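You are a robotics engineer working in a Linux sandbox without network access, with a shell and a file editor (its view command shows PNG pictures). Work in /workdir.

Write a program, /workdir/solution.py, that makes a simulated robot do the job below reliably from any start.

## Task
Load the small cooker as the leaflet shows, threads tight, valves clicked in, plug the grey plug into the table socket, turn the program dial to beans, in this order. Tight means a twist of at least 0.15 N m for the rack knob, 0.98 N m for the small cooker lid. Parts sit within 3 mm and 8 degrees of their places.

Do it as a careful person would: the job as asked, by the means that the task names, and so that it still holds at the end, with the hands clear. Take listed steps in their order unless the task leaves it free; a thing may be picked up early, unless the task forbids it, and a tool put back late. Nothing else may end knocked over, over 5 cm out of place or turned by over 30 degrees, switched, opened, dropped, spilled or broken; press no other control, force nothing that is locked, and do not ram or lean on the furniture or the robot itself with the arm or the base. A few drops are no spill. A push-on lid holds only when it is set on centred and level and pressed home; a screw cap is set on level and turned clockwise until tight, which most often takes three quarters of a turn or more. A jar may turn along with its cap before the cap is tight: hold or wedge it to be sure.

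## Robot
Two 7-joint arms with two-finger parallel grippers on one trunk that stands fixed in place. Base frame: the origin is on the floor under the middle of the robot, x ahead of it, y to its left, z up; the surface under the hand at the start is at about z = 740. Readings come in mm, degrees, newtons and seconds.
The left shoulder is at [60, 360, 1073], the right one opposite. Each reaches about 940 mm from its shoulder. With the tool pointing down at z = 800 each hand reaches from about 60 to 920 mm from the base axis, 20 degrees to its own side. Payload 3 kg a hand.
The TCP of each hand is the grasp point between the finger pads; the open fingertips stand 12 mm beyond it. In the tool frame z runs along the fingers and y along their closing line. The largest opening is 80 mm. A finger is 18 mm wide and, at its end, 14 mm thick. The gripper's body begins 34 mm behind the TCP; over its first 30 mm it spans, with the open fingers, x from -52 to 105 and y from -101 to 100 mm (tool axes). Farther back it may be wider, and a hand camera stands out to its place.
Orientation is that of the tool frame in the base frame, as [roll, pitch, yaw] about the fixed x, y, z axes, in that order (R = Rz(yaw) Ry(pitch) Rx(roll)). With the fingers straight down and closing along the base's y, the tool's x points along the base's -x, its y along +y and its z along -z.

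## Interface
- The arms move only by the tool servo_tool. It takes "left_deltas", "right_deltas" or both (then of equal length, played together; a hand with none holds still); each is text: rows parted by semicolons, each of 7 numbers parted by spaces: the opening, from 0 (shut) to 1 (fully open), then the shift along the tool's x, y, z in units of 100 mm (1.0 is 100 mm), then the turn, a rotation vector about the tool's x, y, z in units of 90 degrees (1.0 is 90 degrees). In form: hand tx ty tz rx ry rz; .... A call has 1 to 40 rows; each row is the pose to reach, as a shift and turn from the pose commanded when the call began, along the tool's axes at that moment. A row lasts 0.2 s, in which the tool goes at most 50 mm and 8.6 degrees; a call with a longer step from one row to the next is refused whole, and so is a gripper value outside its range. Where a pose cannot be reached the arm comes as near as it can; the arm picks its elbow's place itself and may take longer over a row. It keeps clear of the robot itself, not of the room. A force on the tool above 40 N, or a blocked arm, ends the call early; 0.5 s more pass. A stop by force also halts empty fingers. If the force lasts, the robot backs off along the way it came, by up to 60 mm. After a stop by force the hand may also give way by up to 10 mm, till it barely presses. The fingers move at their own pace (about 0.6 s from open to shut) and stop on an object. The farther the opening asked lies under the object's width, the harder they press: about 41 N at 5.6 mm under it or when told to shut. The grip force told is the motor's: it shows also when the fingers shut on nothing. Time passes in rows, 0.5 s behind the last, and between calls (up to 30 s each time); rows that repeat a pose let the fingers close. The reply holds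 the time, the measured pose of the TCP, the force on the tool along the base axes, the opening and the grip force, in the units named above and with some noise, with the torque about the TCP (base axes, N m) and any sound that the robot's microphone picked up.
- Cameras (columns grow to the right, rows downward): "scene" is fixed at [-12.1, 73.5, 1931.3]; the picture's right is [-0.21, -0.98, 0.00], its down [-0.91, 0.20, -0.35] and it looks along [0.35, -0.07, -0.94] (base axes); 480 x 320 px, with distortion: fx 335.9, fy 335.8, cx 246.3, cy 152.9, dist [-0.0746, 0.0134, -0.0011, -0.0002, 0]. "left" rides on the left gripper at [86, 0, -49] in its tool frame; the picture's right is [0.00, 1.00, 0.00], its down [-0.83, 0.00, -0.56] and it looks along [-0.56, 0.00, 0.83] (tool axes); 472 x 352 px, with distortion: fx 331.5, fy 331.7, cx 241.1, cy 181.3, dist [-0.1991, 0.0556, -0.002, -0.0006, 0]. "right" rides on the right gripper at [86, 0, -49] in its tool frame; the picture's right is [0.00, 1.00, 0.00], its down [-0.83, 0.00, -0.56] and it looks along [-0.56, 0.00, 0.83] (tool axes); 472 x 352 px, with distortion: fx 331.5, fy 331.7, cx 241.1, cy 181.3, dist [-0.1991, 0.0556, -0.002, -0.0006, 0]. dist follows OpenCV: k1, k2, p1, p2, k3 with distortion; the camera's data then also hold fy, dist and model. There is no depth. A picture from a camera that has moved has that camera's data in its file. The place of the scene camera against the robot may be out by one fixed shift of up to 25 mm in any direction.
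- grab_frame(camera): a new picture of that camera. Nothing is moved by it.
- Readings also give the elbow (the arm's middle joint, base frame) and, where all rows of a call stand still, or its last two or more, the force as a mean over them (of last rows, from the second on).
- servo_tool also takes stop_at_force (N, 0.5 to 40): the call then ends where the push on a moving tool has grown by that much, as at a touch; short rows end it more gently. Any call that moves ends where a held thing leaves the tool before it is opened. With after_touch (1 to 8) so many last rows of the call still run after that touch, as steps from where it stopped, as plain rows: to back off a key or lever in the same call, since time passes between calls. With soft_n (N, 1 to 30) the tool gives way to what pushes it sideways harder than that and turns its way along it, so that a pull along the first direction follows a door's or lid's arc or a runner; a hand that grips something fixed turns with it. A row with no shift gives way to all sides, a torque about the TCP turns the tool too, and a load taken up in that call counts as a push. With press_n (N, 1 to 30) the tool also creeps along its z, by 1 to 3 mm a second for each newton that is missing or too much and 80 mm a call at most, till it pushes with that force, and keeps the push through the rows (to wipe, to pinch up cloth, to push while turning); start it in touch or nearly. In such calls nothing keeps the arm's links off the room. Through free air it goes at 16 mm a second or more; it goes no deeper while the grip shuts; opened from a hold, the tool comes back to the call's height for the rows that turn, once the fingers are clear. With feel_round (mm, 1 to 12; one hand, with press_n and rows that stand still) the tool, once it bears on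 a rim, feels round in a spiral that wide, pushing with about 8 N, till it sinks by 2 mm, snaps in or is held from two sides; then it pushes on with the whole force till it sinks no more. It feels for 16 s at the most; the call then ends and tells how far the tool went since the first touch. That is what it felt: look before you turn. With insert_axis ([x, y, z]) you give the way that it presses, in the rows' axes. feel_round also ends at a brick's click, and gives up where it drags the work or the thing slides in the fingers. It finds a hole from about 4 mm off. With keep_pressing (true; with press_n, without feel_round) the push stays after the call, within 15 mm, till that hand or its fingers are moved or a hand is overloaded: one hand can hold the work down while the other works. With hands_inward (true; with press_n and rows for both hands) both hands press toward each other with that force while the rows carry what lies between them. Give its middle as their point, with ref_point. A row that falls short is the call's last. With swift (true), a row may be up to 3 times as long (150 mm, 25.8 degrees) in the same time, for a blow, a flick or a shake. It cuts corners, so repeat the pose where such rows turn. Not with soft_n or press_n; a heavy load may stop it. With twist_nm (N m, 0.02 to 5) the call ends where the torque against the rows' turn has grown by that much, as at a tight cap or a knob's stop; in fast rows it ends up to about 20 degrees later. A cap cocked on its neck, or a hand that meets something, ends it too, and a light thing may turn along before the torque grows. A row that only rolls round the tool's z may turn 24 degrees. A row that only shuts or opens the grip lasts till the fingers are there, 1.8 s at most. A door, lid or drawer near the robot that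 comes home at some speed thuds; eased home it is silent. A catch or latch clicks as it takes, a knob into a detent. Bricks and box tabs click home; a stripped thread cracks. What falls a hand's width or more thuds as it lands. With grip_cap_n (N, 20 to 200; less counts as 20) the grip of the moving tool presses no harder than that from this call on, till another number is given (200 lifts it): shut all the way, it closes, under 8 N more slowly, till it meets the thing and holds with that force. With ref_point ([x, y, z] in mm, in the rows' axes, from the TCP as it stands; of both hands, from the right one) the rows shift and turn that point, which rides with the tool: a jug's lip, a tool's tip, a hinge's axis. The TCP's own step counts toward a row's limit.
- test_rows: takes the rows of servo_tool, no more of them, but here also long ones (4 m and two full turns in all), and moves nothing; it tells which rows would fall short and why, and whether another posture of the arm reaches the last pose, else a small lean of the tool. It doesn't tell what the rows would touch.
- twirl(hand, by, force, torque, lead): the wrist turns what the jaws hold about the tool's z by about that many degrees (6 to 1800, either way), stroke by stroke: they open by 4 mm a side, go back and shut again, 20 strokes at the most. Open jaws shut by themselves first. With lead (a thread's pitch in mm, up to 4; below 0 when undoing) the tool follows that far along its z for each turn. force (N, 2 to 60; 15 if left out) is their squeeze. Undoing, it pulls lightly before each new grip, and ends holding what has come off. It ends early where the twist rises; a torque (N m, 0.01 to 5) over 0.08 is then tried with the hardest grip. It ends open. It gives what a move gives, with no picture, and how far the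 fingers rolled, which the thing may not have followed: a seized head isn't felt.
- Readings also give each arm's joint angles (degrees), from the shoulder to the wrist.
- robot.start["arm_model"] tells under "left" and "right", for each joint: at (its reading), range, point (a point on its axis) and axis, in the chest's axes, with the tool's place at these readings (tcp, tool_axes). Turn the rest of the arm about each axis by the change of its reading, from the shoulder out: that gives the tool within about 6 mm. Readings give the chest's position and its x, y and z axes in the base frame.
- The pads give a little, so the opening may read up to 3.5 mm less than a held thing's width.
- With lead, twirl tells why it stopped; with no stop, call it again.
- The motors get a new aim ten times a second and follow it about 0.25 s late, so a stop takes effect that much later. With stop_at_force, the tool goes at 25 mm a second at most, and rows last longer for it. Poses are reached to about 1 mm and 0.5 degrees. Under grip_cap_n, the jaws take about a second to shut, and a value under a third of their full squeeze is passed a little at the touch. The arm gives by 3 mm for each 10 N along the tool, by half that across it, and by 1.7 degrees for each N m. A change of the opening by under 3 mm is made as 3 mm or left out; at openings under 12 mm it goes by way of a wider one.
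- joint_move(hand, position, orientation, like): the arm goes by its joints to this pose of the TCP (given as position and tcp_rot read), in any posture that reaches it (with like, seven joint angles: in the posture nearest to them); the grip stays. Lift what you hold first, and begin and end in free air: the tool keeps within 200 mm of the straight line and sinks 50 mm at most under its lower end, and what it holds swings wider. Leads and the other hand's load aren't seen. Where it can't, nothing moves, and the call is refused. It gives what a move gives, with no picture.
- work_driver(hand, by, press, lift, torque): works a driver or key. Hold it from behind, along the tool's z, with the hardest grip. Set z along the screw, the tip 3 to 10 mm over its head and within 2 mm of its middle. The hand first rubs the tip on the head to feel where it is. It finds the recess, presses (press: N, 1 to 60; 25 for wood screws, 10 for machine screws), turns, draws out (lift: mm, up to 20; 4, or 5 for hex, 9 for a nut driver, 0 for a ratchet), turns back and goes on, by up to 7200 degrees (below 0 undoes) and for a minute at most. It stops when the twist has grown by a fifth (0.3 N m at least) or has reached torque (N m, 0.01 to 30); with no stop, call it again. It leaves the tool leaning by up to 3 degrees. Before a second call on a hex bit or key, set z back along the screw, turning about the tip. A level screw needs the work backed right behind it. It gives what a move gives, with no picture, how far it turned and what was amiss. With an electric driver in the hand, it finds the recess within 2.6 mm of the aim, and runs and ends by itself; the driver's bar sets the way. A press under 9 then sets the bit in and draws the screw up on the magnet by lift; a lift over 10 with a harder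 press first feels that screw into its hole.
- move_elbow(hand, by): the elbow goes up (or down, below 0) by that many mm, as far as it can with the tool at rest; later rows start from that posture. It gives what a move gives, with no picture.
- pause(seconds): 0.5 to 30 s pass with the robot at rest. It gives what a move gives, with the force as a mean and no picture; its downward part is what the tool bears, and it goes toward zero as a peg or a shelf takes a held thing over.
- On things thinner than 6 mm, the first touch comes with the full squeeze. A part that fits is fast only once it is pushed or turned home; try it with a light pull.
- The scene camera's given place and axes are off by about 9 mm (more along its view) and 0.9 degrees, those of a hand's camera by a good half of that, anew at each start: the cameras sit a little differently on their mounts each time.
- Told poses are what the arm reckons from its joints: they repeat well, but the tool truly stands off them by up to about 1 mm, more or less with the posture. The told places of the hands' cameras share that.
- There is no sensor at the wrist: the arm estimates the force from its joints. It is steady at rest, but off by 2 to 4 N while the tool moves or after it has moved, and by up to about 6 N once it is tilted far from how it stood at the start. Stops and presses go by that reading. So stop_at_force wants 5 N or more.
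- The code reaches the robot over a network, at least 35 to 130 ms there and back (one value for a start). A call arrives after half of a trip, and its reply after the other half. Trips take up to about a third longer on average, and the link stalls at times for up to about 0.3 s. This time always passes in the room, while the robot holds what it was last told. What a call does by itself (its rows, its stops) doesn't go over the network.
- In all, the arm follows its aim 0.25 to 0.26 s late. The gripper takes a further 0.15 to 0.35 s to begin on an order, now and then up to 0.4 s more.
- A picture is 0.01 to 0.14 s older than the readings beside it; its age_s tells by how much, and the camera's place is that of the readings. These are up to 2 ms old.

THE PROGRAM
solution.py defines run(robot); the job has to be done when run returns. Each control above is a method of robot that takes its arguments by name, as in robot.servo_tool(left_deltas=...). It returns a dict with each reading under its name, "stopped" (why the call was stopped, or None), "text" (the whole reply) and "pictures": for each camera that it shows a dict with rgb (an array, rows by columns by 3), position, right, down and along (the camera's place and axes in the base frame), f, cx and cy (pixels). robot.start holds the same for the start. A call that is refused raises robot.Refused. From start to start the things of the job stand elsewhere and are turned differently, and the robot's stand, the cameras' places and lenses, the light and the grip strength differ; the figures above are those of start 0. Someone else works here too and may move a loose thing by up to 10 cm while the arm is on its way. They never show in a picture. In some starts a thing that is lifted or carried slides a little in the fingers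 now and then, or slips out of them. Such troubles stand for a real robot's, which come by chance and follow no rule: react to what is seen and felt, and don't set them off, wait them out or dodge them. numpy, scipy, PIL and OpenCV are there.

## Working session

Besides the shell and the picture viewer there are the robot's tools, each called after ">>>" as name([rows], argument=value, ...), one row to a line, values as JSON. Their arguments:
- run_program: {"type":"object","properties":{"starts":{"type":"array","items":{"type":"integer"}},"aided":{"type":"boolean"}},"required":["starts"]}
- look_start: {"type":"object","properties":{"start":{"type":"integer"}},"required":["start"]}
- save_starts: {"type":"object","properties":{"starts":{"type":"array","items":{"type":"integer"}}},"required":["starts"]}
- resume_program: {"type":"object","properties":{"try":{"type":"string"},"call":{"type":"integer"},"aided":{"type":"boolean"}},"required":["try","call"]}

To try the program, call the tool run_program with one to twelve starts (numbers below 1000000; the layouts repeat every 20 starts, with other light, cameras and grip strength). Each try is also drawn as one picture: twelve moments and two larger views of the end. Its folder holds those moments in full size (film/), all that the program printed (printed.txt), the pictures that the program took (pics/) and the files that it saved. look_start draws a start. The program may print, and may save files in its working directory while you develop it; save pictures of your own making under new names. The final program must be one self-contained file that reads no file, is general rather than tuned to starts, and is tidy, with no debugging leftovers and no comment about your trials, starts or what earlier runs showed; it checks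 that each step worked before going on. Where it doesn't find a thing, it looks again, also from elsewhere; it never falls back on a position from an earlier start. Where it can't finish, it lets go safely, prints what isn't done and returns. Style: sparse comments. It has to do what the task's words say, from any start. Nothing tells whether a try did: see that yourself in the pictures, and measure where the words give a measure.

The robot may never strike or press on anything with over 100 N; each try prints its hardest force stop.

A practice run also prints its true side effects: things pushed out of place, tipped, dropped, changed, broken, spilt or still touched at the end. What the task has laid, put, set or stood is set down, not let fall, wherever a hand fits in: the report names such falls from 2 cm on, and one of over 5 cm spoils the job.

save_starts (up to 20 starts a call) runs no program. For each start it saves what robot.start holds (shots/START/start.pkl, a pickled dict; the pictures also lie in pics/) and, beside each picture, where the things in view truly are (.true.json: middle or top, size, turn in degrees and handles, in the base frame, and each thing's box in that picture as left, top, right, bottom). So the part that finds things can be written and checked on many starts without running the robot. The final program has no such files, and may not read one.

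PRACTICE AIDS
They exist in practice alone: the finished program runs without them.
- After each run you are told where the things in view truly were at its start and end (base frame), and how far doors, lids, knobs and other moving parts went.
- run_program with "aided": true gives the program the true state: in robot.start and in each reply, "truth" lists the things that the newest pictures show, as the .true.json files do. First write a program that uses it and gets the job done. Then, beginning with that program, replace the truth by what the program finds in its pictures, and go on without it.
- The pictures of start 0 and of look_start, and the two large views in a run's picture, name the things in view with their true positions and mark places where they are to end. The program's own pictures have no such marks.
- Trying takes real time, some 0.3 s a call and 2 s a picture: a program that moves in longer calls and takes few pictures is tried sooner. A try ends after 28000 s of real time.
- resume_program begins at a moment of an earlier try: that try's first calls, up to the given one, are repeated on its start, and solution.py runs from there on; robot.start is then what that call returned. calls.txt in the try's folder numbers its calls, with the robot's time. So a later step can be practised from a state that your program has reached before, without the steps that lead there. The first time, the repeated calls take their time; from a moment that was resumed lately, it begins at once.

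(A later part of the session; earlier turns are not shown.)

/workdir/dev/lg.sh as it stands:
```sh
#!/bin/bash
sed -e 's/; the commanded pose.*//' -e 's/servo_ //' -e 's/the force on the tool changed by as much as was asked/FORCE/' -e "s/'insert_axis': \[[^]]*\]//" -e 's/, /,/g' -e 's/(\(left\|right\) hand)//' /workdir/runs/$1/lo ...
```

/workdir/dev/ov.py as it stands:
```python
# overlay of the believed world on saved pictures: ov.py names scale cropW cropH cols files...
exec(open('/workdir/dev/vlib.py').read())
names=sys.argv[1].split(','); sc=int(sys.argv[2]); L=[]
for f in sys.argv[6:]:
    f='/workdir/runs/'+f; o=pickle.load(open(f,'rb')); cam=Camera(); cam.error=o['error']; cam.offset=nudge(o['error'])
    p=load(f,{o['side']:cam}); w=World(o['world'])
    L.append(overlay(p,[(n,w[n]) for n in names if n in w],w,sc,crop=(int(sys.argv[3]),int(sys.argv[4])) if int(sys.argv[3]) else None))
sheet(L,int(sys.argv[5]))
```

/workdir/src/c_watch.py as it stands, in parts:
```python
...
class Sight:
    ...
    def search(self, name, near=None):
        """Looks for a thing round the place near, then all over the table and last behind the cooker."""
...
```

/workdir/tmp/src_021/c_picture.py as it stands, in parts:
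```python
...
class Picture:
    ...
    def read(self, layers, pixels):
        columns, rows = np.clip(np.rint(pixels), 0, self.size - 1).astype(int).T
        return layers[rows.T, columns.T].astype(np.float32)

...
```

View /workdir/runs/022_start80/film.png

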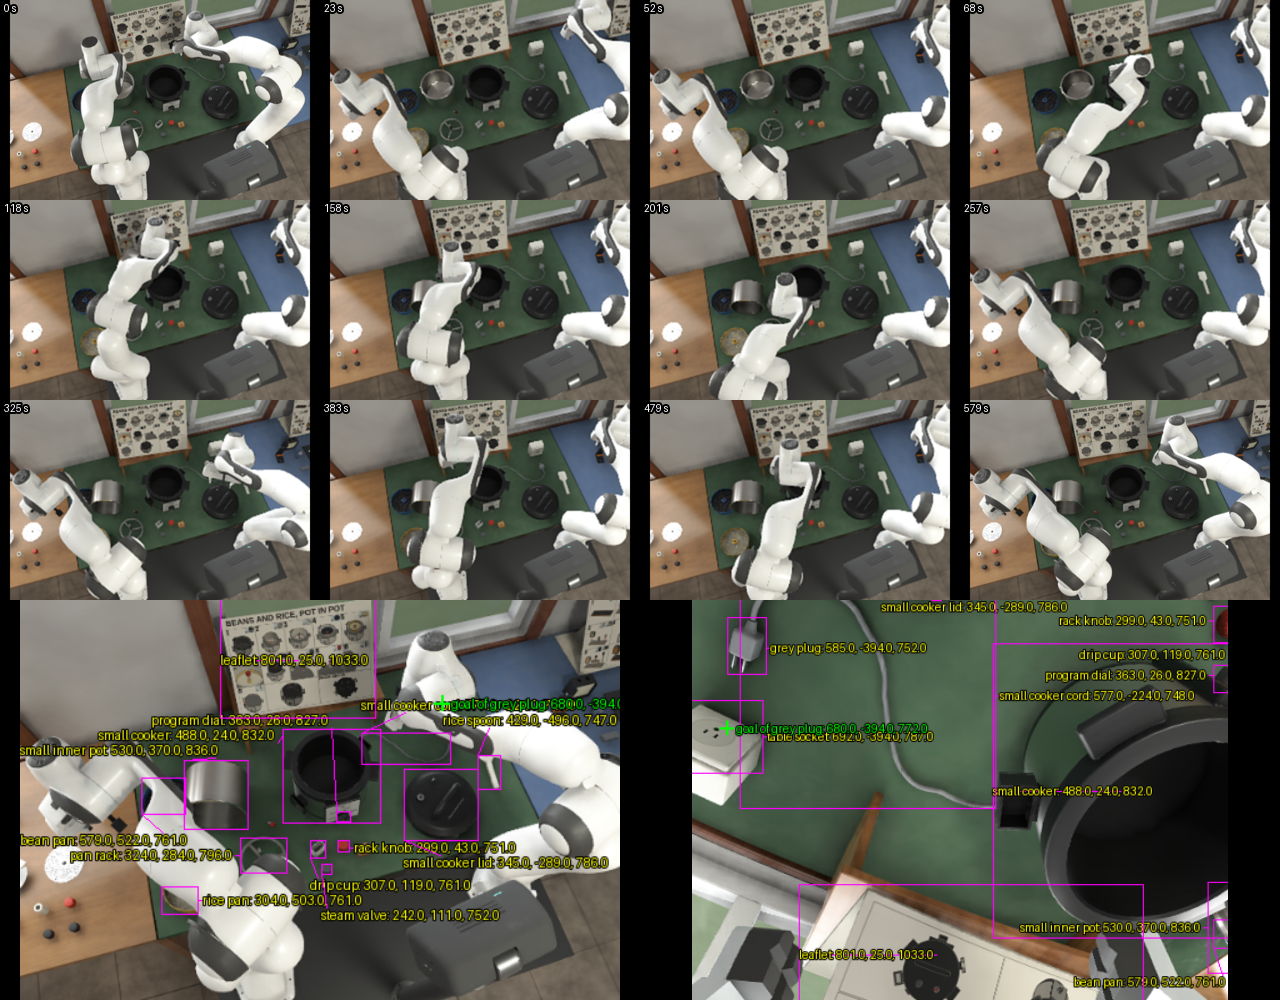

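```bash
cd /workdir; cat > dev/t34.py <<'E'
import re,glob,sys
for d in sorted(glob.glob('/workdir/runs/01[5-9]_*')+glob.glob('/workdir/runs/02[02-9]_*')):
    try: L=open(d+'/log.txt').read().split('\n')
    except: continue
    held=None; last=None
    for l in L:
        if l.startswith('PLAN'): name=re.match(r'PLAN (.*?) (left|right)',l).group(1); held=None
        if l.startswith(('DROP','STEP','FAILURE')): held=None
        m=re.search(r'^#(\d+) t\d+ (\S+) .*gap (\S+) ',l)
        if not m: continue
        g=float(m.group(3))
        if 'grip_cap_n' in l and 'PLAN' not in l and held is None and 'name' in dir(): held=g; n=0; continue
        if held is not None:
            n+=1
            if m.group(2)=='twirl' or g>held+11 or g<1: held=None; continue
            if abs(g-held)>1.3: print(d[-13:],name,'#'+m.group(1),n,held,'->',g, 'feel' in l, 'press' in l); held=g
E
python dev/t34.py; echo; for d in runs/01[5-9]_* runs/02[02]_*; do r=$(basename $d); grep -h "^FAILURE" $d/log.txt 2>/dev/null | grep -v -E "slipped|refused" | sort | uniq -c | sed "s/^/$r/"; done
```

```text
s/015_start40 lid #196 8 17.7 -> 19.7 False True
s/015_start40 lid #197 9 19.7 -> 21.5 False True
s/015_start40 lid #198 10 21.5 -> 23.2 False True
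s/015_start40 lid #199 11 23.2 -> 24.9 False True
s/015_start40 lid #200 12 24.9 -> 26.4 False True
s/015_start40 lid #201 13 26.4 -> 17.7 False False
s/015_start41 lid #163 8 17.6 -> 19.6 False True
s/015_start41 lid #164 9 19.6 -> 21.3 False True
s/015_start41 lid #165 10 21.3 -> 22.7 False True
s/015_start41 lid #166 11 22.7 -> 24.4 False True
s/015_start43 lid #189 7 17.7 -> 20.0 False True
s/015_start43 lid #190 8 20.0 -> 21.4 False True
s/015_start43 lid #191 9 21.4 -> 23.0 False True
s/015_start43 lid #192 10 23.0 -> 24.6 False True
s/015_start43 lid #193 11 24.6 -> 26.5 False True
s/015_start44 lid #172 8 17.6 -> 19.9 False True
s/015_start44 lid #173 9 19.9 -> 21.6 False True
s/015_start44 lid #174 10 21.6 -> 23.1 False True
s/015_start44 lid #175 11 23.1 -> 24.6 False True
s/015_start44 lid #176 12 24.6 -> 26.5 False True
s/015_start46 lid #246 8 17.6 -> 19.6 False True
s/015_start46 lid #247 9 19.6 -> 21.2 False True
s/015_start46 lid #248 10 21.2 -> 22.8 False True
s/015_start46 lid #249 11 22.8 -> 24.4 False True
s/015_start47 lid #181 8 17.6 -> 19.0 False True
s/015_start47 lid #182 9 19.0 -> 20.4 False True
s/015_start47 lid #184 11 20.4 -> 22.3 False True
s/015_start47 lid #186 13 22.3 -> 17.5 False False
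s/015_start47 lid #222 9 17.6 -> 19.7 False True
s/015_start47 lid #224 11 19.7 -> 21.7 False True
s/015_start48 lid #209 7 17.7 -> 19.8 False True
s/015_start48 lid #210 8 19.8 -> 21.6 False True
s/015_start48 lid #211 9 21.6 -> 23.1 False True
s/015_start48 lid #212 10 23.1 -> 24.6 False True
s/015_start49 lid #260 8 17.7 -> 19.7 False True
s/015_start49 lid #261 9 19.7 -> 21.5 False True
s/015_start49 lid #262 10 21.5 -> 22.9 False True
s/015_start49 lid #263 11 22.9 -> 24.6 False True
s/015_start49 lid #264 12 24.6 -> 26.4 False True
s/015_start49 lid #265 13 26.4 -> 17.7 False False
s/015_start50 lid #171 8 17.7 -> 19.8 False True
s/015_start50 lid #172 9 19.8 -> 21.7 False True
s/015_start50 lid #173 10 21.7 -> 23.2 False True
s/015_start50 lid #174 11 23.2 -> 24.8 False True
s/015_start50 lid #175 12 24.8 -> 26.4 False True
s/015_start51 lid #214 7 17.6 -> 19.8 False True
s/015_start51 lid #215 8 19.8 -> 21.8 False True
s/015_start51 lid #217 10 21.8 -> 24.6 False True
s/015_start51 lid #218 11 24.6 -> 26.2 False True
s/016_start46 lid #216 10 17.6 -> 19.6 False True
s/016_start46 lid #217 11 19.6 -> 21.2 False True
s/016_start46 lid #218 12 21.2 -> 22.8 False True
s/016_start46 lid #220 14 22.8 -> 25.2 False True
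s/016_start47 lid #227 10 17.6 -> 19.5 False True
s/016_start47 lid #228 11 19.5 -> 21.1 False True
s/016_start47 lid #229 12 21.1 -> 22.7 False True
s/016_start52 lid #217 9 17.7 -> 19.8 False True
s/016_start52 lid #218 10 19.8 -> 21.6 False True
s/016_start52 lid #219 11 21.6 -> 23.4 False True
s/016_start53 lid #232 9 17.6 -> 19.7 False True
s/016_start53 lid #233 10 19.7 -> 21.3 False True
s/016_start53 lid #234 11 21.3 -> 22.8 False True
s/016_start53 lid #235 12 22.8 -> 24.1 False True
s/016_start55 lid #231 9 17.6 -> 19.5 False True
s/016_start55 lid #232 10 19.5 -> 21.3 False True
s/016_start55 lid #233 11 21.3 -> 22.8 False True
s/016_start55 lid #235 13 22.8 -> 25.4 False True
s/016_start56 lid #186 9 17.8 -> 20.0 False True
s/016_start56 lid #187 10 20.0 -> 21.5 False True
s/016_start56 lid #188 11 21.5 -> 22.9 False True
s/016_start56 lid #189 12 22.9 -> 24.4 False True
s/016_start57 lid #280 11 17.5 -> 19.8 False True
s/016_start57 lid #281 12 19.8 -> 21.5 False True
s/016_start57 lid #282 13 21.5 -> 23.2 False True
s/016_start57 lid #283 14 23.2 -> 24.5 False True
s/016_start57 lid #284 15 24.5 -> 25.8 False True
s/016_start57 lid #286 17 25.8 -> 28.8 False True
s/016_start58 lid #215 10 17.6 -> 19.5 False True
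s/016_start58 lid #216 11 19.5 -> 21.3 False True
s/016_start58 lid #217 12 21.3 -> 22.8 False True
s/016_start58 lid #219 14 22.8 -> 25.3 False True
s/016_start59 lid #184 9 17.7 -> 19.4 False True
s/016_start59 lid #185 10 19.4 -> 21.2 False True
s/016_start59 lid #186 11 21.2 -> 22.6 False True
s/016_start59 lid #188 13 22.6 -> 25.2 False True
s/017_start54 lid #247 10 17.4 -> 19.5 False True
s/017_start54 lid #248 11 19.5 -> 21.3 False True
s/017_start54 lid #249 12 21.3 -> 22.9 False True
s/017_start54 lid #251 14 22.9 -> 25.5 False True
s/017_start57 bean pan #139 2 25.5 -> 24.0 False False
s/017_start57 lid #282 10 17.8 -> 19.5 False True
s/017_start57 lid #283 11 19.5 -> 21.2 False True
s/017_start57 lid #284 12 21.2 -> 22.8 False True
s/017_start57 lid #286 14 22.8 -> 25.5 False True
s/017_start57 lid #287 15 25.5 -> 26.8 False True
s/017_start59 lid #208 9 17.7 -> 19.4 False True
s/017_start59 lid #209 10 19.4 -> 21.2 False True
s/017_start59 lid #210 11 21.2 -> 22.6 False True
s/017_start60 lid #243 9 17.6 -> 19.6 False True
s/017_start60 lid #244 10 19.6 -> 21.4 False True
s/017_start61 lid #181 10 17.6 -> 19.6 False True
s/017_start61 lid #182 11 19.6 -> 21.3 False True
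s/017_start61 lid #183 12 21.3 -> 22.9 False True
s/017_start61 lid #185 14 22.9 -> 25.4 False True
s/017_start62 lid #212 9 17.7 -> 19.8 False True
s/017_start62 lid #213 10 19.8 -> 21.3 False True
s/017_start62 lid #214 11 21.3 -> 22.8 False True
s/017_start63 lid #244 8 17.7 -> 19.6 False True
s/017_start63 lid #246 10 19.6 -> 21.6 False True
s/017_start63 lid #247 11 21.6 -> 23.2 False True
s/017_start63 lid #249 13 23.2 -> 25.8 False True
s/017_start63 lid #250 14 25.8 -> 27.1 False True
s/017_start64 lid #187 10 17.7 -> 19.4 False True
s/017_start64 lid #188 11 19.4 -> 21.1 False True
s/017_start64 lid #189 12 21.1 -> 22.8 False True
s/017_start65 lid #204 9 17.7 -> 19.4 False True
s/017_start65 lid #205 10 19.4 -> 21.4 False True
s/017_start65 lid #206 11 21.4 -> 22.8 False True
s/017_start65 lid #207 12 22.8 -> 24.1 False True
s/020_start57 lid #211 8 17.8 -> 19.2 False True
s/020_start57 lid #213 10 19.2 -> 21.5 False True
s/020_start57 lid #214 11 21.5 -> 23.0 False True
s/020_start57 lid #216 13 23.0 -> 25.5 False True
s/020_start57 lid #217 14 25.5 -> 27.0 False True
s/020_start59 lid #240 9 17.7 -> 19.4 False True
s/020_start59 lid #241 10 19.4 -> 21.2 False True
s/020_start59 lid #242 11 21.2 -> 22.9 False True
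s/020_start60 lid #237 10 17.6 -> 19.6 False True
s/020_start60 lid #238 11 19.6 -> 21.2 False True
s/020_start66 lid #185 9 17.5 -> 19.4 False True
s/020_start66 lid #186 10 19.4 -> 21.1 False True
s/020_start66 lid #187 11 21.1 -> 22.6 False True
s/020_start67 pot #58 1 3.0 -> 8.9 False False
s/020_start67 pot #60 2 8.9 -> 3.0 False False
s/020_start67 lid #248 9 17.8 -> 19.6 False True
s/020_start67 lid #249 10 19.6 -> 21.5 False True
s/020_start67 lid #250 11 21.5 -> 22.9 False True
s/020_start67 lid #251 12 22.9 -> 24.4 False True
s/020_start67 lid #253 14 24.4 -> 27.0 False True
s/020_start68 lid #275 10 17.6 -> 19.4 False True
s/020_start68 lid #276 11 19.4 -> 21.4 False True
s/020_start68 lid #277 12 21.4 -> 22.8 False True
s/020_start68 lid #278 13 22.8 -> 24.2 False True
s/020_start70 lid #183 10 17.6 -> 19.8 False True
s/020_start70 lid #184 11 19.8 -> 21.4 False True
s/020_start70 lid #185 12 21.4 -> 23.0 False True
s/020_start70 lid #186 13 23.0 -> 24.3 False True
s/020_start71 pot #57 1 2.9 -> 7.4 False False
s/020_start71 pot #59 2 7.4 -> 2.9 False False
s/020_start71 lid #249 11 17.6 -> 19.4 False True
s/020_start71 lid #250 12 19.4 -> 21.2 False True
s/020_start71 lid #251 13 21.2 -> 22.9 False True
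s/020_start71 lid #253 15 22.9 -> 25.4 False True
s/020_start72 pot #58 1 2.9 -> 6.1 False False
s/020_start72 pot #60 2 6.1 -> 2.8 False False
s/020_start72 lid #253 9 17.6 -> 19.6 False True
s/020_start72 lid #254 10 19.6 -> 21.4 False True
s/020_start72 lid #255 11 21.4 -> 22.9 False True
s/020_start72 lid #257 13 22.9 -> 25.6 False True
s/022_start77 lid #229 10 17.6 -> 19.6 False True
s/022_start77 lid #230 11 19.6 -> 21.2 False True
s/022_start77 lid #231 12 21.2 -> 22.7 False True
s/022_start78 rack #91 4 10.9 -> 4.8 False False
s/022_start80 pot #59 1 3.6 -> 9.6 False False
s/022_start80 pot #61 2 9.6 -> 4.1 False False
s/022_start81 lid #390 9 17.6 -> 19.5 False True
s/022_start81 lid #391 10 19.5 -> 21.4 False True
s/022_start81 lid #392 11 21.4 -> 23.0 False True
s/022_start81 lid #394 13 23.0 -> 25.4 False True
s/022_start83 lid #263 10 17.7 -> 19.8 False True
s/022_start83 lid #264 11 19.8 -> 21.5 False True
s/022_start83 lid #265 12 21.5 -> 23.0 False True
s/022_start84 lid #331 10 17.8 -> 19.6 False True
s/022_start84 lid #332 11 19.6 -> 21.5 False True
s/022_start84 lid #333 12 21.5 -> 22.9 False True
s/022_start84 lid #334 13 22.9 -> 24.4 False True
s/022_start84 drip cup #506 2 23.7 -> 9.6 False False

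015_start40      1 FAILURE the left hand was stopped on its way (stopped in row 3 (left hand): the force on the tool passed its limit at 42 N (the readings are from after the stop); the commanded pose is now the measured one)
015_start40      1 FAILURE the left hand was stopped on its way (stopped in row 3 (left hand): the force on the tool passed its limit at 44 N (the readings are from after the stop); the commanded pose is now the measured one)
015_start40      1 FAILURE the lid does not lock
015_start40      1 FAILURE the lid was not found
015_start44      1 FAILURE the spoon does not go in
015_start46      5 FAILURE there is no way to take the float valve
015_start47      1 FAILURE the lid does not lock
015_start47      1 FAILURE the steam valve does not go in
015_start47      1 FAILURE the steam valve is not in its place
015_start47      2 FAILURE the steam valve was not found
015_start47      2 FAILURE there is no way to take the steam valve
015_start48      3 FAILURE the right hand found no way there
015_start49      2 FAILURE the left hand was stopped on its way (stopped in row 2 (left hand): the force on the tool passed its limit at 40 N (the readings are from after the stop); the commanded pose is now the measured one)
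015_start49      1 FAILURE the left hand was stopped on its way (stopped in row 2 (left hand): the force on the tool passed its limit at 46 N (the readings are from after the stop); the commanded pose is now the measured one)
015_start49      1 FAILURE the lid does not lock
015_start49      1 FAILURE the lid was not found
015_start51      1 FAILURE the spoon does not go in
016_start47      1 FAILURE the drip cup could not be picked up
016_start52      1 FAILURE there is no way to carry the spoon
016_start54      1 FAILURE the knob does not screw down
016_start54      1 FAILURE the left hand was stopped on its way (stopped in row 24 (left hand): the force on the tool passed its limit at 40 N (the readings are from after the stop); the commanded pose is now the measured one)
016_start54      2 FAILURE the left hand was stopped on its way (stopped in row 3 (left hand): the force on the tool passed its limit at 40 N (the readings are from after the stop); the commanded pose is now the measured one)
016_start54      1 FAILURE the left hand was stopped on its way (stopped in row 3 (left hand): the force on the tool passed its limit at 46 N (the readings are from after the stop); the commanded pose is now the measured one)
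016_start54      1 FAILURE the left hand was stopped on its way (stopped in row 3 (left hand): the force on the tool passed its limit at 52 N (the readings are from after the stop); the commanded pose is now the measured one)
016_start57      1 FAILURE the spoon does not go in
016_start58      1 FAILURE the pot does not go in
016_start59      4 FAILURE the right hand found no way there
016_start59      1 FAILURE the socket was not found
017_start57      6 FAILURE the float valve was not found
017_start59      4 FAILURE the right hand found no way there
017_start59      1 FAILURE the socket was not found
017_start60      5 FAILURE the left hand found no way there
020_start60      1 FAILURE the left hand did not get there (stopped in row 2 (left hand): the arm was blocked (hand on something outside); the commanded pose is now the measured one)
020_start67      1 FAILURE the pot does not go in
020_start67      4 FAILURE the steam valve does not go in
020_start69      1 FAILURE the lid does not go in
020_start69      3 FAILURE the lid was not found
020_start70      1 FAILURE the float valve was not found
020_start71      1 FAILURE the pot does not go in
020_start72      1 FAILURE the drip cup does not go in
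020_start72      1 FAILURE the pot does not go in
022_start78      4 FAILURE the knob was not found
022_start79      4 FAILURE the knob was not found
022_start80      4 FAILURE the pot was not found
022_start82      4 FAILURE the knob was not found
022_start83      1 FAILURE the spoon was not found
```

```bash
cd /workdir; dev/lg.sh 020_start72 250 | awk '/STEP drip/{p=1} /STEP spoon/{p=0} p' | grep -v "^#.* test" | head -40; echo; dev/lg.sh 022_start83 200 | awk '/STEP spoon/{p=1} /STEP plug/{p=0} p' | grep -v "^#" | head -50
```

```text
STEP drip cup real 1141 cpu 92
PLAN drip cup right 16.8 [473.5 -62.7 781.5] [702.1 -92.5 895.5] 40
#313 t725 l  p[399.8,600.1,1149.3] r[179.7,-0.1,-145.0] F[0.9,-0.4,1.1] M[0.25,0.13,-0.05] gap 0.0 q[-23,-26,-11,133,-5,73,4] stops so far: 1,the hardest at 40 N
#315 t733 r  p[430.1,-50.5,835.0] r[-179.9,-40.0,-16.1] F[1.5,-0.3,-1.1] M[-0.27,-0.18,0.07] gap 57.8 q[32,16,14,141,-90,38,-38] stops so far: 1,the hardest at 40 N
   look 316_drip r
   REFIT drip cup True rate 0.71 share 1.00 moved [-0.4  1.2  0. ] at [473.  -61.5 740. ] err [0.  0.5 0. ] yaw 75.3/-105 tilt 0.0/0
#317 t734 r  p[453.8,-56.5,805.9] r[180.0,-40.0,-14.6] F[0.4,-0.2,0.6] M[-0.16,-0.03,0.2] gap 57.8 q[30,22,12,137,-97,36,-35] stops so far: 1,the hardest at 40 N
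#318 t737 r {'stop_at_force': 9} p[472.8,-61.8,781.5] r[180.0,-40.0,-14.6] F[1.4,0.3,-0.9] M[-0.04,-0.14,0.11] gap 57.8 q[30,27,10,134,-101,36,-33] stops so far: 1,the hardest at 40 N
#319 t739 r {'grip_cap_n': 25} p[472.9,-61.7,781.6] r[180.0,-40.0,-14.6] F[1.4,0.2,-0.7] M[-0.03,-0.13,0.11] gap 39.7 q[30,27,10,134,-101,36,-33] stops so far: 1,the hardest at 40 N
#320 t741 r  p[472.8,-61.5,841.6] r[-179.9,-40.0,-14.6] F[1.5,0.7,0.2] M[-0.21,-0.05,0.06] gap 39.7 q[28,17,11,138,-92,34,-43] stops so far: 1,the hardest at 40 N
#322 t744 r  p[472.3,-60.7,1190.4] r[180.0,-40.0,-14.6] F[1.8,-0.3,-0.1] M[0.04,-0.08,0.08] gap 39.7 q[35,-21,9,132,-39,53,-102] stops so far: 1,the hardest at 40 N
#323 t749 joint_ r  p[519.6,-92.5,1189.6] r[180.0,-40.0,118.1] F[-1.5,-0.1,0.4] M[-0.04,-0.31,-0.27] gap 39.7 q[21,-3,-4,109,39,85,71] stops so far: 1,the hardest at 40 N
#325 t752 r  p[702.7,-92.7,948.5] r[-180.0,-39.9,118.2] F[-1.0,0.7,0.6] M[-0.14,-0.14,-0.1] gap 39.7 q[18,40,-6,80,44,77,58] stops so far: 1,the hardest at 40 N
#326 t753 r  p[702.2,-93.1,923.9] r[-180.0,-40.0,117.6] F[-0.8,-0.1,1.8] M[-0.2,-0.33,-0.09] gap 39.7 q[18,42,-6,81,44,75,56] stops so far: 1,the hardest at 40 N
#327 t754 r {'stop_at_force': 6} p[702.0,-92.9,916.5] r[-180.0,-40.0,117.6] F[-0.5,-0.5,1.2] M[-0.05,-0.37,0.01] gap 39.7 q[17,42,-6,81,44,74,56] stops so far: 1,the hardest at 40 N | stopped in row 4 : FORCE
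#328 t771 r {'press_n': 10,'feel_round': 4} p[703.0,-90.3,915.2] r[-179.4,-39.8,117.6] F[-8.6,-5.8,11.5] M[-0.5,-0.17,-0.23] gap 39.7 q[17,43,-5,80,43,75,57] the right tool went since the first touch: [1.0,2.8,-1.4] | stops so far: 1,the hardest at 4
#329 t772 r {'stop_at_force': 6} p[703.0,-89.9,914.9] r[-179.3,-39.7,117.6] F[-3.8,-2.1,2.8] M[-0.29,-0.27,-0.13] gap 39.7 q[17,43,-5,80,43,75,57] stops so far: 1,the hardest at 40 N | stopped in row 3 : FORCE
#330 t777 r {'press_n': 10,'feel_round': 4} p[699.8,-91.1,915.2] r[178.2,-39.9,119.5] F[0.4,1.1,0.8] M[-0.29,-0.12,-0.07] gap 39.7 q[17,42,-4,83,44,73,54] the right tool went since the first touch: [-3.1,-1.3,0.4] | stops so far: 1,the hardest at 40 
#331 t778 r {'stop_at_force': 6} p[699.9,-91.2,915.2] r[178.3,-39.9,119.4] F[-0.8,0.0,2.1] M[-0.34,-0.19,-0.13] gap 39.7 q[17,42,-4,82,44,73,54] stops so far: 1,the hardest at 40 N | stopped in row 2 : FORCE
#332 t795 r {'press_n': 10,'feel_round': 4} p[701.4,-85.0,913.3] r[-177.7,-39.0,116.4] F[-16.3,-10.1,11.2] M[-0.42,0.12,-0.02] gap 39.8 q[17,44,-4,79,42,75,59] the right tool went since the first touch: [1.3,6.1,-1.7] | stops so far: 1,the hardest at
#333 t796 r  p[702.0,-84.8,915.6] r[-177.5,-39.1,116.2] F[-7.6,-8.9,-3.5] M[-0.28,0.11,-0.15] gap 39.7 q[17,44,-4,79,42,75,59] stops so far: 1,the hardest at 40 N
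FAILURE the drip cup does not go in
#334 t797 r  p[702.0,-84.8,915.9] r[-177.5,-39.1,116.2] F[-7.6,-8.9,-3.0] M[-0.28,0.1,-0.14] gap 39.7 q[17,44,-4,79,42,75,59] stops so far: 1,the hardest at 40 N
#336 t801 r  p[517.4,-83.8,1191.3] r[-178.9,-39.2,116.9] F[-1.4,-0.3,0.0] M[-0.17,-0.2,-0.19] gap 39.7 q[20,-3,-2,108,38,85,73] stops so far: 1,the hardest at 40 N
#337 t802 r  p[520.2,-84.7,1189.3] r[-177.5,-39.2,116.0] F[-1.5,-1.0,-0.1] M[-0.23,-0.13,-0.18] gap 39.7 q[20,-2,-2,108,38,86,74] stops so far: 1,the hardest at 40 N
#338 t807 joint_ r  p[473.1,-61.0,1190.5] r[179.6,-39.9,-14.7] F[2.5,0.0,-0.5] M[-0.11,-0.1,0.2] gap 39.7 q[30,-21,13,131,-37,52,-103] stops so far: 1,the hardest at 40 N
#340 t809 r  p[474.0,-60.9,840.8] r[-179.4,-40.0,-14.6] F[1.1,0.0,-0.5] M[-0.17,-0.18,0.1] gap 39.7 q[24,18,16,137,-94,35,-42] stops so far: 1,the hardest at 40 N
#341 t810 r  p[472.8,-61.0,842.2] r[179.7,-40.0,-14.5] F[1.3,0.1,-0.5] M[-0.19,-0.09,0.07] gap 39.7 q[24,17,16,138,-92,36,-43] stops so far: 1,the hardest at 40 N
#342 t815 r {'stop_at_force': 7} p[472.5,-61.5,782.4] r[179.6,-40.0,-14.5] F[2.3,0.0,2.6] M[-0.01,-0.13,0.24] gap 39.7 q[25,27,15,134,-101,38,-34] stops so far: 1,the hardest at 40 N | stopped in row 20 : FORCE
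#343 t816 r  p[472.6,-61.5,783.3] r[179.7,-40.0,-14.5] F[1.5,0.0,1.3] M[0.02,-0.09,0.18] gap 39.7 q[25,27,15,134,-101,38,-34] stops so far: 1,the hardest at 40 N
#344 t817 r  p[472.6,-61.5,783.3] r[179.7,-40.0,-14.5] F[1.4,-0.1,1.5] M[0.02,-0.09,0.18] gap 53.8 q[25,27,15,134,-101,38,-34] stops so far: 1,the hardest at 40 N
#345 t818 r  p[429.3,-50.4,837.3] r[179.7,-40.0,-14.5] F[1.8,0.6,0.6] M[-0.13,-0.04,-0.03] gap 53.8 q[27,16,18,141,-91,38,-39] stops so far: 1,the hardest at 40 N
   look 346_drip r
   REFIT drip cup True rate 0.72 share 1.00 moved [-7.9  3.9  0. ] at [465.1 -57.8 740. ] err [0.1 0.2 0. ] yaw -104.1/-105 tilt 0.0/0
#348 t822 r  p[695.7,-52.4,1140.4] r[179.9,-14.1,-37.0] F[0.9,-0.7,-0.6] M[-0.06,-0.09,-0.01] gap 79.7 q[19,25,14,77,-19,75,-108] stops so far: 1,the hardest at 40 N
   look 349_drip r
#351 t828 r  p[399.4,-599.1,1149.2] r[179.8,-0.2,144.9] F[0.2,0.2,-1.1] M[-0.03,-0.13,0.05] gap 79.7 q[-20,-26,-13,133,-6,73,5] stops so far: 1,the hardest at 40 N
#353 t832 l  p[553.9,125.6,1129.3] r[179.8,-4.0,143.3] F[2.9,1.0,1.5] M[0.07,0.28,-0.05] gap 80.0 q[8,0,17,109,-1,75,-11] stops so far: 1,the hardest at 40 N
   look 354_drip l
   REFIT cooker True rate 0.68 share 0.53 moved [0.3 0.4 0. ] at [639.7  26.1 740. ] err [-0.3  0.1  0. ] yaw -0.0/0 tilt 0.0/0

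STEP spoon real 1241 cpu 112
PLAN spoon right 13.5 [ 304.2 -642.6  756. ] [421.8   2.5 929.6] 28
   look 538_spoon r
   REFIT spoon True rate 0.81 share 1.00 moved [ 1.3 -0.3  0. ] at [ 409.9 -654.5  746.7] err [ 0.4  0.9 -0.3] yaw 173.7/174 tilt 90.0/90
   look 561_spoon r
   REFIT spoon False rate 0.28 share 0.85 moved [0. 0. 0.] at [426.2  -5.7 824.6] err [ 1.2 -1.7 -0.4] yaw 117.9/28 tilt 0.0/3
   look 564_spoon r
   look 567_spoon r
   REFIT spoon False rate 0.30 share 0.90 moved [0. 0. 0.] at [426.2  -5.7 824.6] err [ 1.2 -1.7 -0.4] yaw 117.9/28 tilt 0.0/3
SEARCH spoon [426.2  -5.7 909.2]
   look 570_spoon r
   look 573_spoon r
   LOCATE spoon 0.00 
   look 576_spoon r
   look 579_spoon r
   look 582_spoon r
   look 585_spoon r
   LOCATE spoon 0.12 at [444.7 138.6 746.7] err [  -4.7   61.2 -163.3] yaw -106.7/0 tilt 90.0/3
   look 590_spoon l
   look 593_spoon l
   look 596_spoon l
   look 599_spoon l
   LOCATE spoon 0.00 
   look 604_spoon r
   look 607_spoon r
   LOCATE spoon 0.37 at [583.  109.6 746.7] err [  94.2   57.5 -163.3] yaw -138.7/0 tilt 90.0/3
   look 613_spoon l
   look 616_spoon l
   LOCATE spoon 0.00 
   look 621_spoon r
   look 624_spoon r
   LOCATE spoon 0.00 
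   look 629_spoon l
   look 633_spoon l
   LOCATE spoon 0.00 at [688.5 430.5 746.7] err [ 224.9  358.8 -163.3] yaw -117.0/0 tilt 90.0/3
   look 639_spoon r
   look 642_spoon r
   LOCATE spoon 0.00 
FAILURE the spoon was not found
```

```bash
cd /workdir; export OMP_NUM_THREADS=1; dev/lg.sh 022_start80 200 | grep -A4 SURVEY; for r in 020_start67 020_start71 020_start72 020_start60 020_start57 020_start59 020_start66 020_start68 022_start77 022_start78 022_start79 022_start81 022_start82 022_start83 022_start84; do echo $r $(dev/lg.sh $r 200 | grep -A3 SURVEY | grep -E "cooker|leaflet|pot" | sed 's/err.*//' | tr -s ' ') $(dev/lg.sh $r 200 | grep -m1 "PLAN pot" | cut -c15-45); dev/lg.sh $r 200 | awk '/PLAN pot/{p=1} p' | grep -m1 -A1 grip_cap | tail -1 | cut -c1-110; done; ls runs/022_start80/*.pkl | head -16; python dev/ov.py leaflet,pot,cooker 2 0 0 2 022_start80/055_pot.pkl $(cd runs; ls 022_start80/*surv*.pkl | sed -n '2p;3p;12p')
```

```text
SURVEY real 264 cpu 60 [array([ 0.7,-3.5, 3.5,-0.4,-0.3, 0. ]),array([ 5.2,-0.7, 3.9,-0.1, 0.3,-0.1])] missing []
    cooker at [490.   25.5 740. ] err [ 0.  -0.5  0. ] yaw 0.1/0 tilt 0.0/0
    leaflet at [782.   25.3 740. ] yaw 0
    pot at [576.3 295.4 740. ] err [-0.7 -0.6  0. ] yaw -1.0/-80 tilt 0.0/0
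    lid at [ 345.1 -289.7  740. ] err [ 0.1 -0.7  0. ] yaw -54.9/-54 tilt 0.0/0
020_start67 cooker at [590.6 -23.7 740. ] leaflet at [915.8 561.8 740. ] yaw 0 pot at [698.7 251.5 740. ] 8.3 [720.7 340.8 867. ] [614.3
#58 t111 l  p[722.2,341.5,926.9] r[179.6,-0.4,166.3] F[-0.4,-0.4,-9.8] M[1.13,0.07,-0.09] gap 8.9 q[-6,29,9,10
020_start71 cooker at [541.2 -22.8 740. ] leaflet at [877.1 545.8 740. ] yaw 0 pot at [646.6 246. 740. ] 8.3 [692.5 325.7 867. ] [587.3
#57 t112 l  p[692.2,325.2,927.1] r[178.7,-1.1,149.8] F[-0.5,2.0,-11.6] M[0.88,0.1,-0.32] gap 7.4 q[-2,24,6,107
020_start72 cooker at [639.4 26.2 740. ] leaflet at [946.5 576.2 740. ] yaw 0 pot at [738.9 294.2 740. ] 8.3 [757.4 384.4 867. ] [663.4
#58 t110 l  p[757.7,384.2,926.9] r[178.8,-0.6,169.0] F[1.1,2.8,-8.1] M[0.91,0.45,-0.04] gap 6.1 q[-1,35,-1,90,
020_start60 cooker at [488.9 27.6 740. ] leaflet at [838.8 567. 740. ] yaw 0 pot at [575.4 298.3 740. ] 8.4 [667.4 296.5 867. ] [580.9
#57 t105 l  p[667.8,296.5,927.0] r[179.6,0.2,88.9] F[-0.8,0.2,-3.5] M[0.12,-0.47,0.34] gap 2.8 q[7,20,-1,113,1
020_start57 cooker at [541.6 25.1 740. ] leaflet at [880.9 581.8 740. ] yaw -0 pot at [627.5 301.3 740. ] 8.3 [719.2 294.1 867. ] [633.6
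#57 t106 l  p[720.0,293.8,926.4] r[179.8,0.1,85.5] F[-3.0,-1.8,-5.3] M[0.25,-0.72,-0.22] gap 2.8 q[4,29,2,100,
020_start59 cooker at [588.2 26.2 740. ] leaflet at [880.8 27.8 740. ] yaw -0 pot at [629.8 288.2 740. ] 8.3 [718.4 313. 867. ] [677.1
#57 t107 l  p[718.0,313.2,927.4] r[179.9,-0.1,105.3] F[-0.8,0.2,-5.7] M[0.0,-0.57,-0.01] gap 4.1 q[0,28,5,101,
020_start66 cooker at [539.8 -23.4 740. ] leaflet at [831.8 -23.8 740. ] yaw -0 pot at [602.2 246.2 740. ] 8.3 [691.3 268.9 867. ] [628.6
#57 t105 l  p[691.0,269.0,927.0] r[179.4,0.1,104.4] F[-0.8,1.2,-4.3] M[0.06,-0.44,-0.02] gap 3.4 q[-2,25,11,10
020_start68 cooker at [490.3 -23.9 740. ] leaflet at [ 849.5 -582.2 740. ] yaw -0 pot at [562.6 262.3 740. ] 8.4 [652.2 283.2 867. ] [579.1
#58 t108 l  p[652.7,282.8,927.3] r[179.7,0.0,103.1] F[-2.2,-1.3,-9.0] M[0.26,-0.58,0.11] gap 2.8 q[0,19,7,116,
022_start77 cooker at [540.9 25.2 740. ] leaflet at [833.5 25.5 740. ] yaw -0 pot at [625.9 301.1 740. ] 8.3 [714.7 325.1 867. ] [629.8
#57 t106 l  p[715.3,325.7,927.4] r[179.8,0.2,105.1] F[-0.2,3.2,-5.0] M[-0.19,-0.47,-0.04] gap 2.9 q[2,27,1,102
022_start78 cooker at [539.3 -23.3 740. ] leaflet at [831.3 -24.7 740. ] yaw 0 pot at [645.7 239.9 740. ] 8.3 [732.7 269.9 867. ] [628.2
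#62 t113 l  p[715.5,279.2,929.3] r[179.8,0.0,109.0] F[-1.7,-0.5,-5.2] M[0.34,-0.58,-0.13] gap 3.5 q[2,28,5,101
022_start79 cooker at [590.8 27.4 740. ] leaflet at [883.7 28.5 740. ] yaw 0 pot at [633.2 290. 740. ] 8.3 [719. 323. 867.] [679.7 51
#57 t104 l  p[719.7,322.9,926.9] r[179.8,0.1,111.4] F[-1.1,-1.6,-6.1] M[0.26,-0.43,0.2] gap 2.8 q[-1,28,5,101,
022_start81 cooker at [539.9 -24. 740. ] leaflet at [832.6 -24.2 740. ] yaw 0 pot at [620.3 239.2 740. ] 8.3 [710. 260. 867.] [628.7 -0
#55 t106 l  p[709.7,259.4,927.1] r[179.5,-0.4,103.1] F[-0.7,-0.9,-4.9] M[0.25,-0.43,-0.19] gap 4.3 q[3,28,7,10
022_start82 cooker at [590.1 -74.2 740. ] leaflet at [882.8 -75.4 740. ] yaw 0 pot at [680.6 189.1 740. ] 8.3 [724.6 269.8 867. ] [636.4
#57 t107 l  p[725.6,270.4,927.7] r[179.7,0.0,151.8] F[0.6,0.0,-4.1] M[0.47,0.04,-0.08] gap 2.8 q[-6,31,15,98,-
022_start83 cooker at [ 489.4 -124. 740. ] leaflet at [ 781.4 -120.4 740. ] yaw -0 pot at [568.2 176.5 740. ] 9.4 [592.2 265.3 867. ] [513.1
#58 t108 l  p[593.0,265.8,926.9] r[179.6,0.2,165.0] F[-0.3,1.3,-5.5] M[0.31,-0.27,0.13] gap 3.2 q[-8,11,18,128
022_start84 cooker at [539.1 -23.9 740. ] leaflet at [831.5 -25.1 740. ] yaw 0 pot at [609.9 245.1 740. ] 8.3 [698.2 270.7 867. ] [628.
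#58 t107 l  p[698.8,271.3,927.0] r[179.7,0.1,106.5] F[-0.7,1.9,-3.6] M[0.02,-0.37,-0.02] gap 3.3 q[-2,26,10,10
runs/022_start80/005_surve.pkl
runs/022_start80/008_surve.pkl
runs/022_start80/011_surve.pkl
runs/022_start80/014_surve.pkl
runs/022_start80/019_surve.pkl
runs/022_start80/022_surve.pkl
runs/022_start80/025_surve.pkl
runs/022_start80/028_surve.pkl
runs/022_start80/032_surve.pkl
runs/022_start80/035_surve.pkl
runs/022_start80/038_surve.pkl
runs/022_start80/045_surve.pkl
runs/022_start80/048_surve.pkl
runs/022_start80/052_surve.pkl
runs/022_start80/055_pot.pkl
runs/022_start80/075_pot.pkl
```

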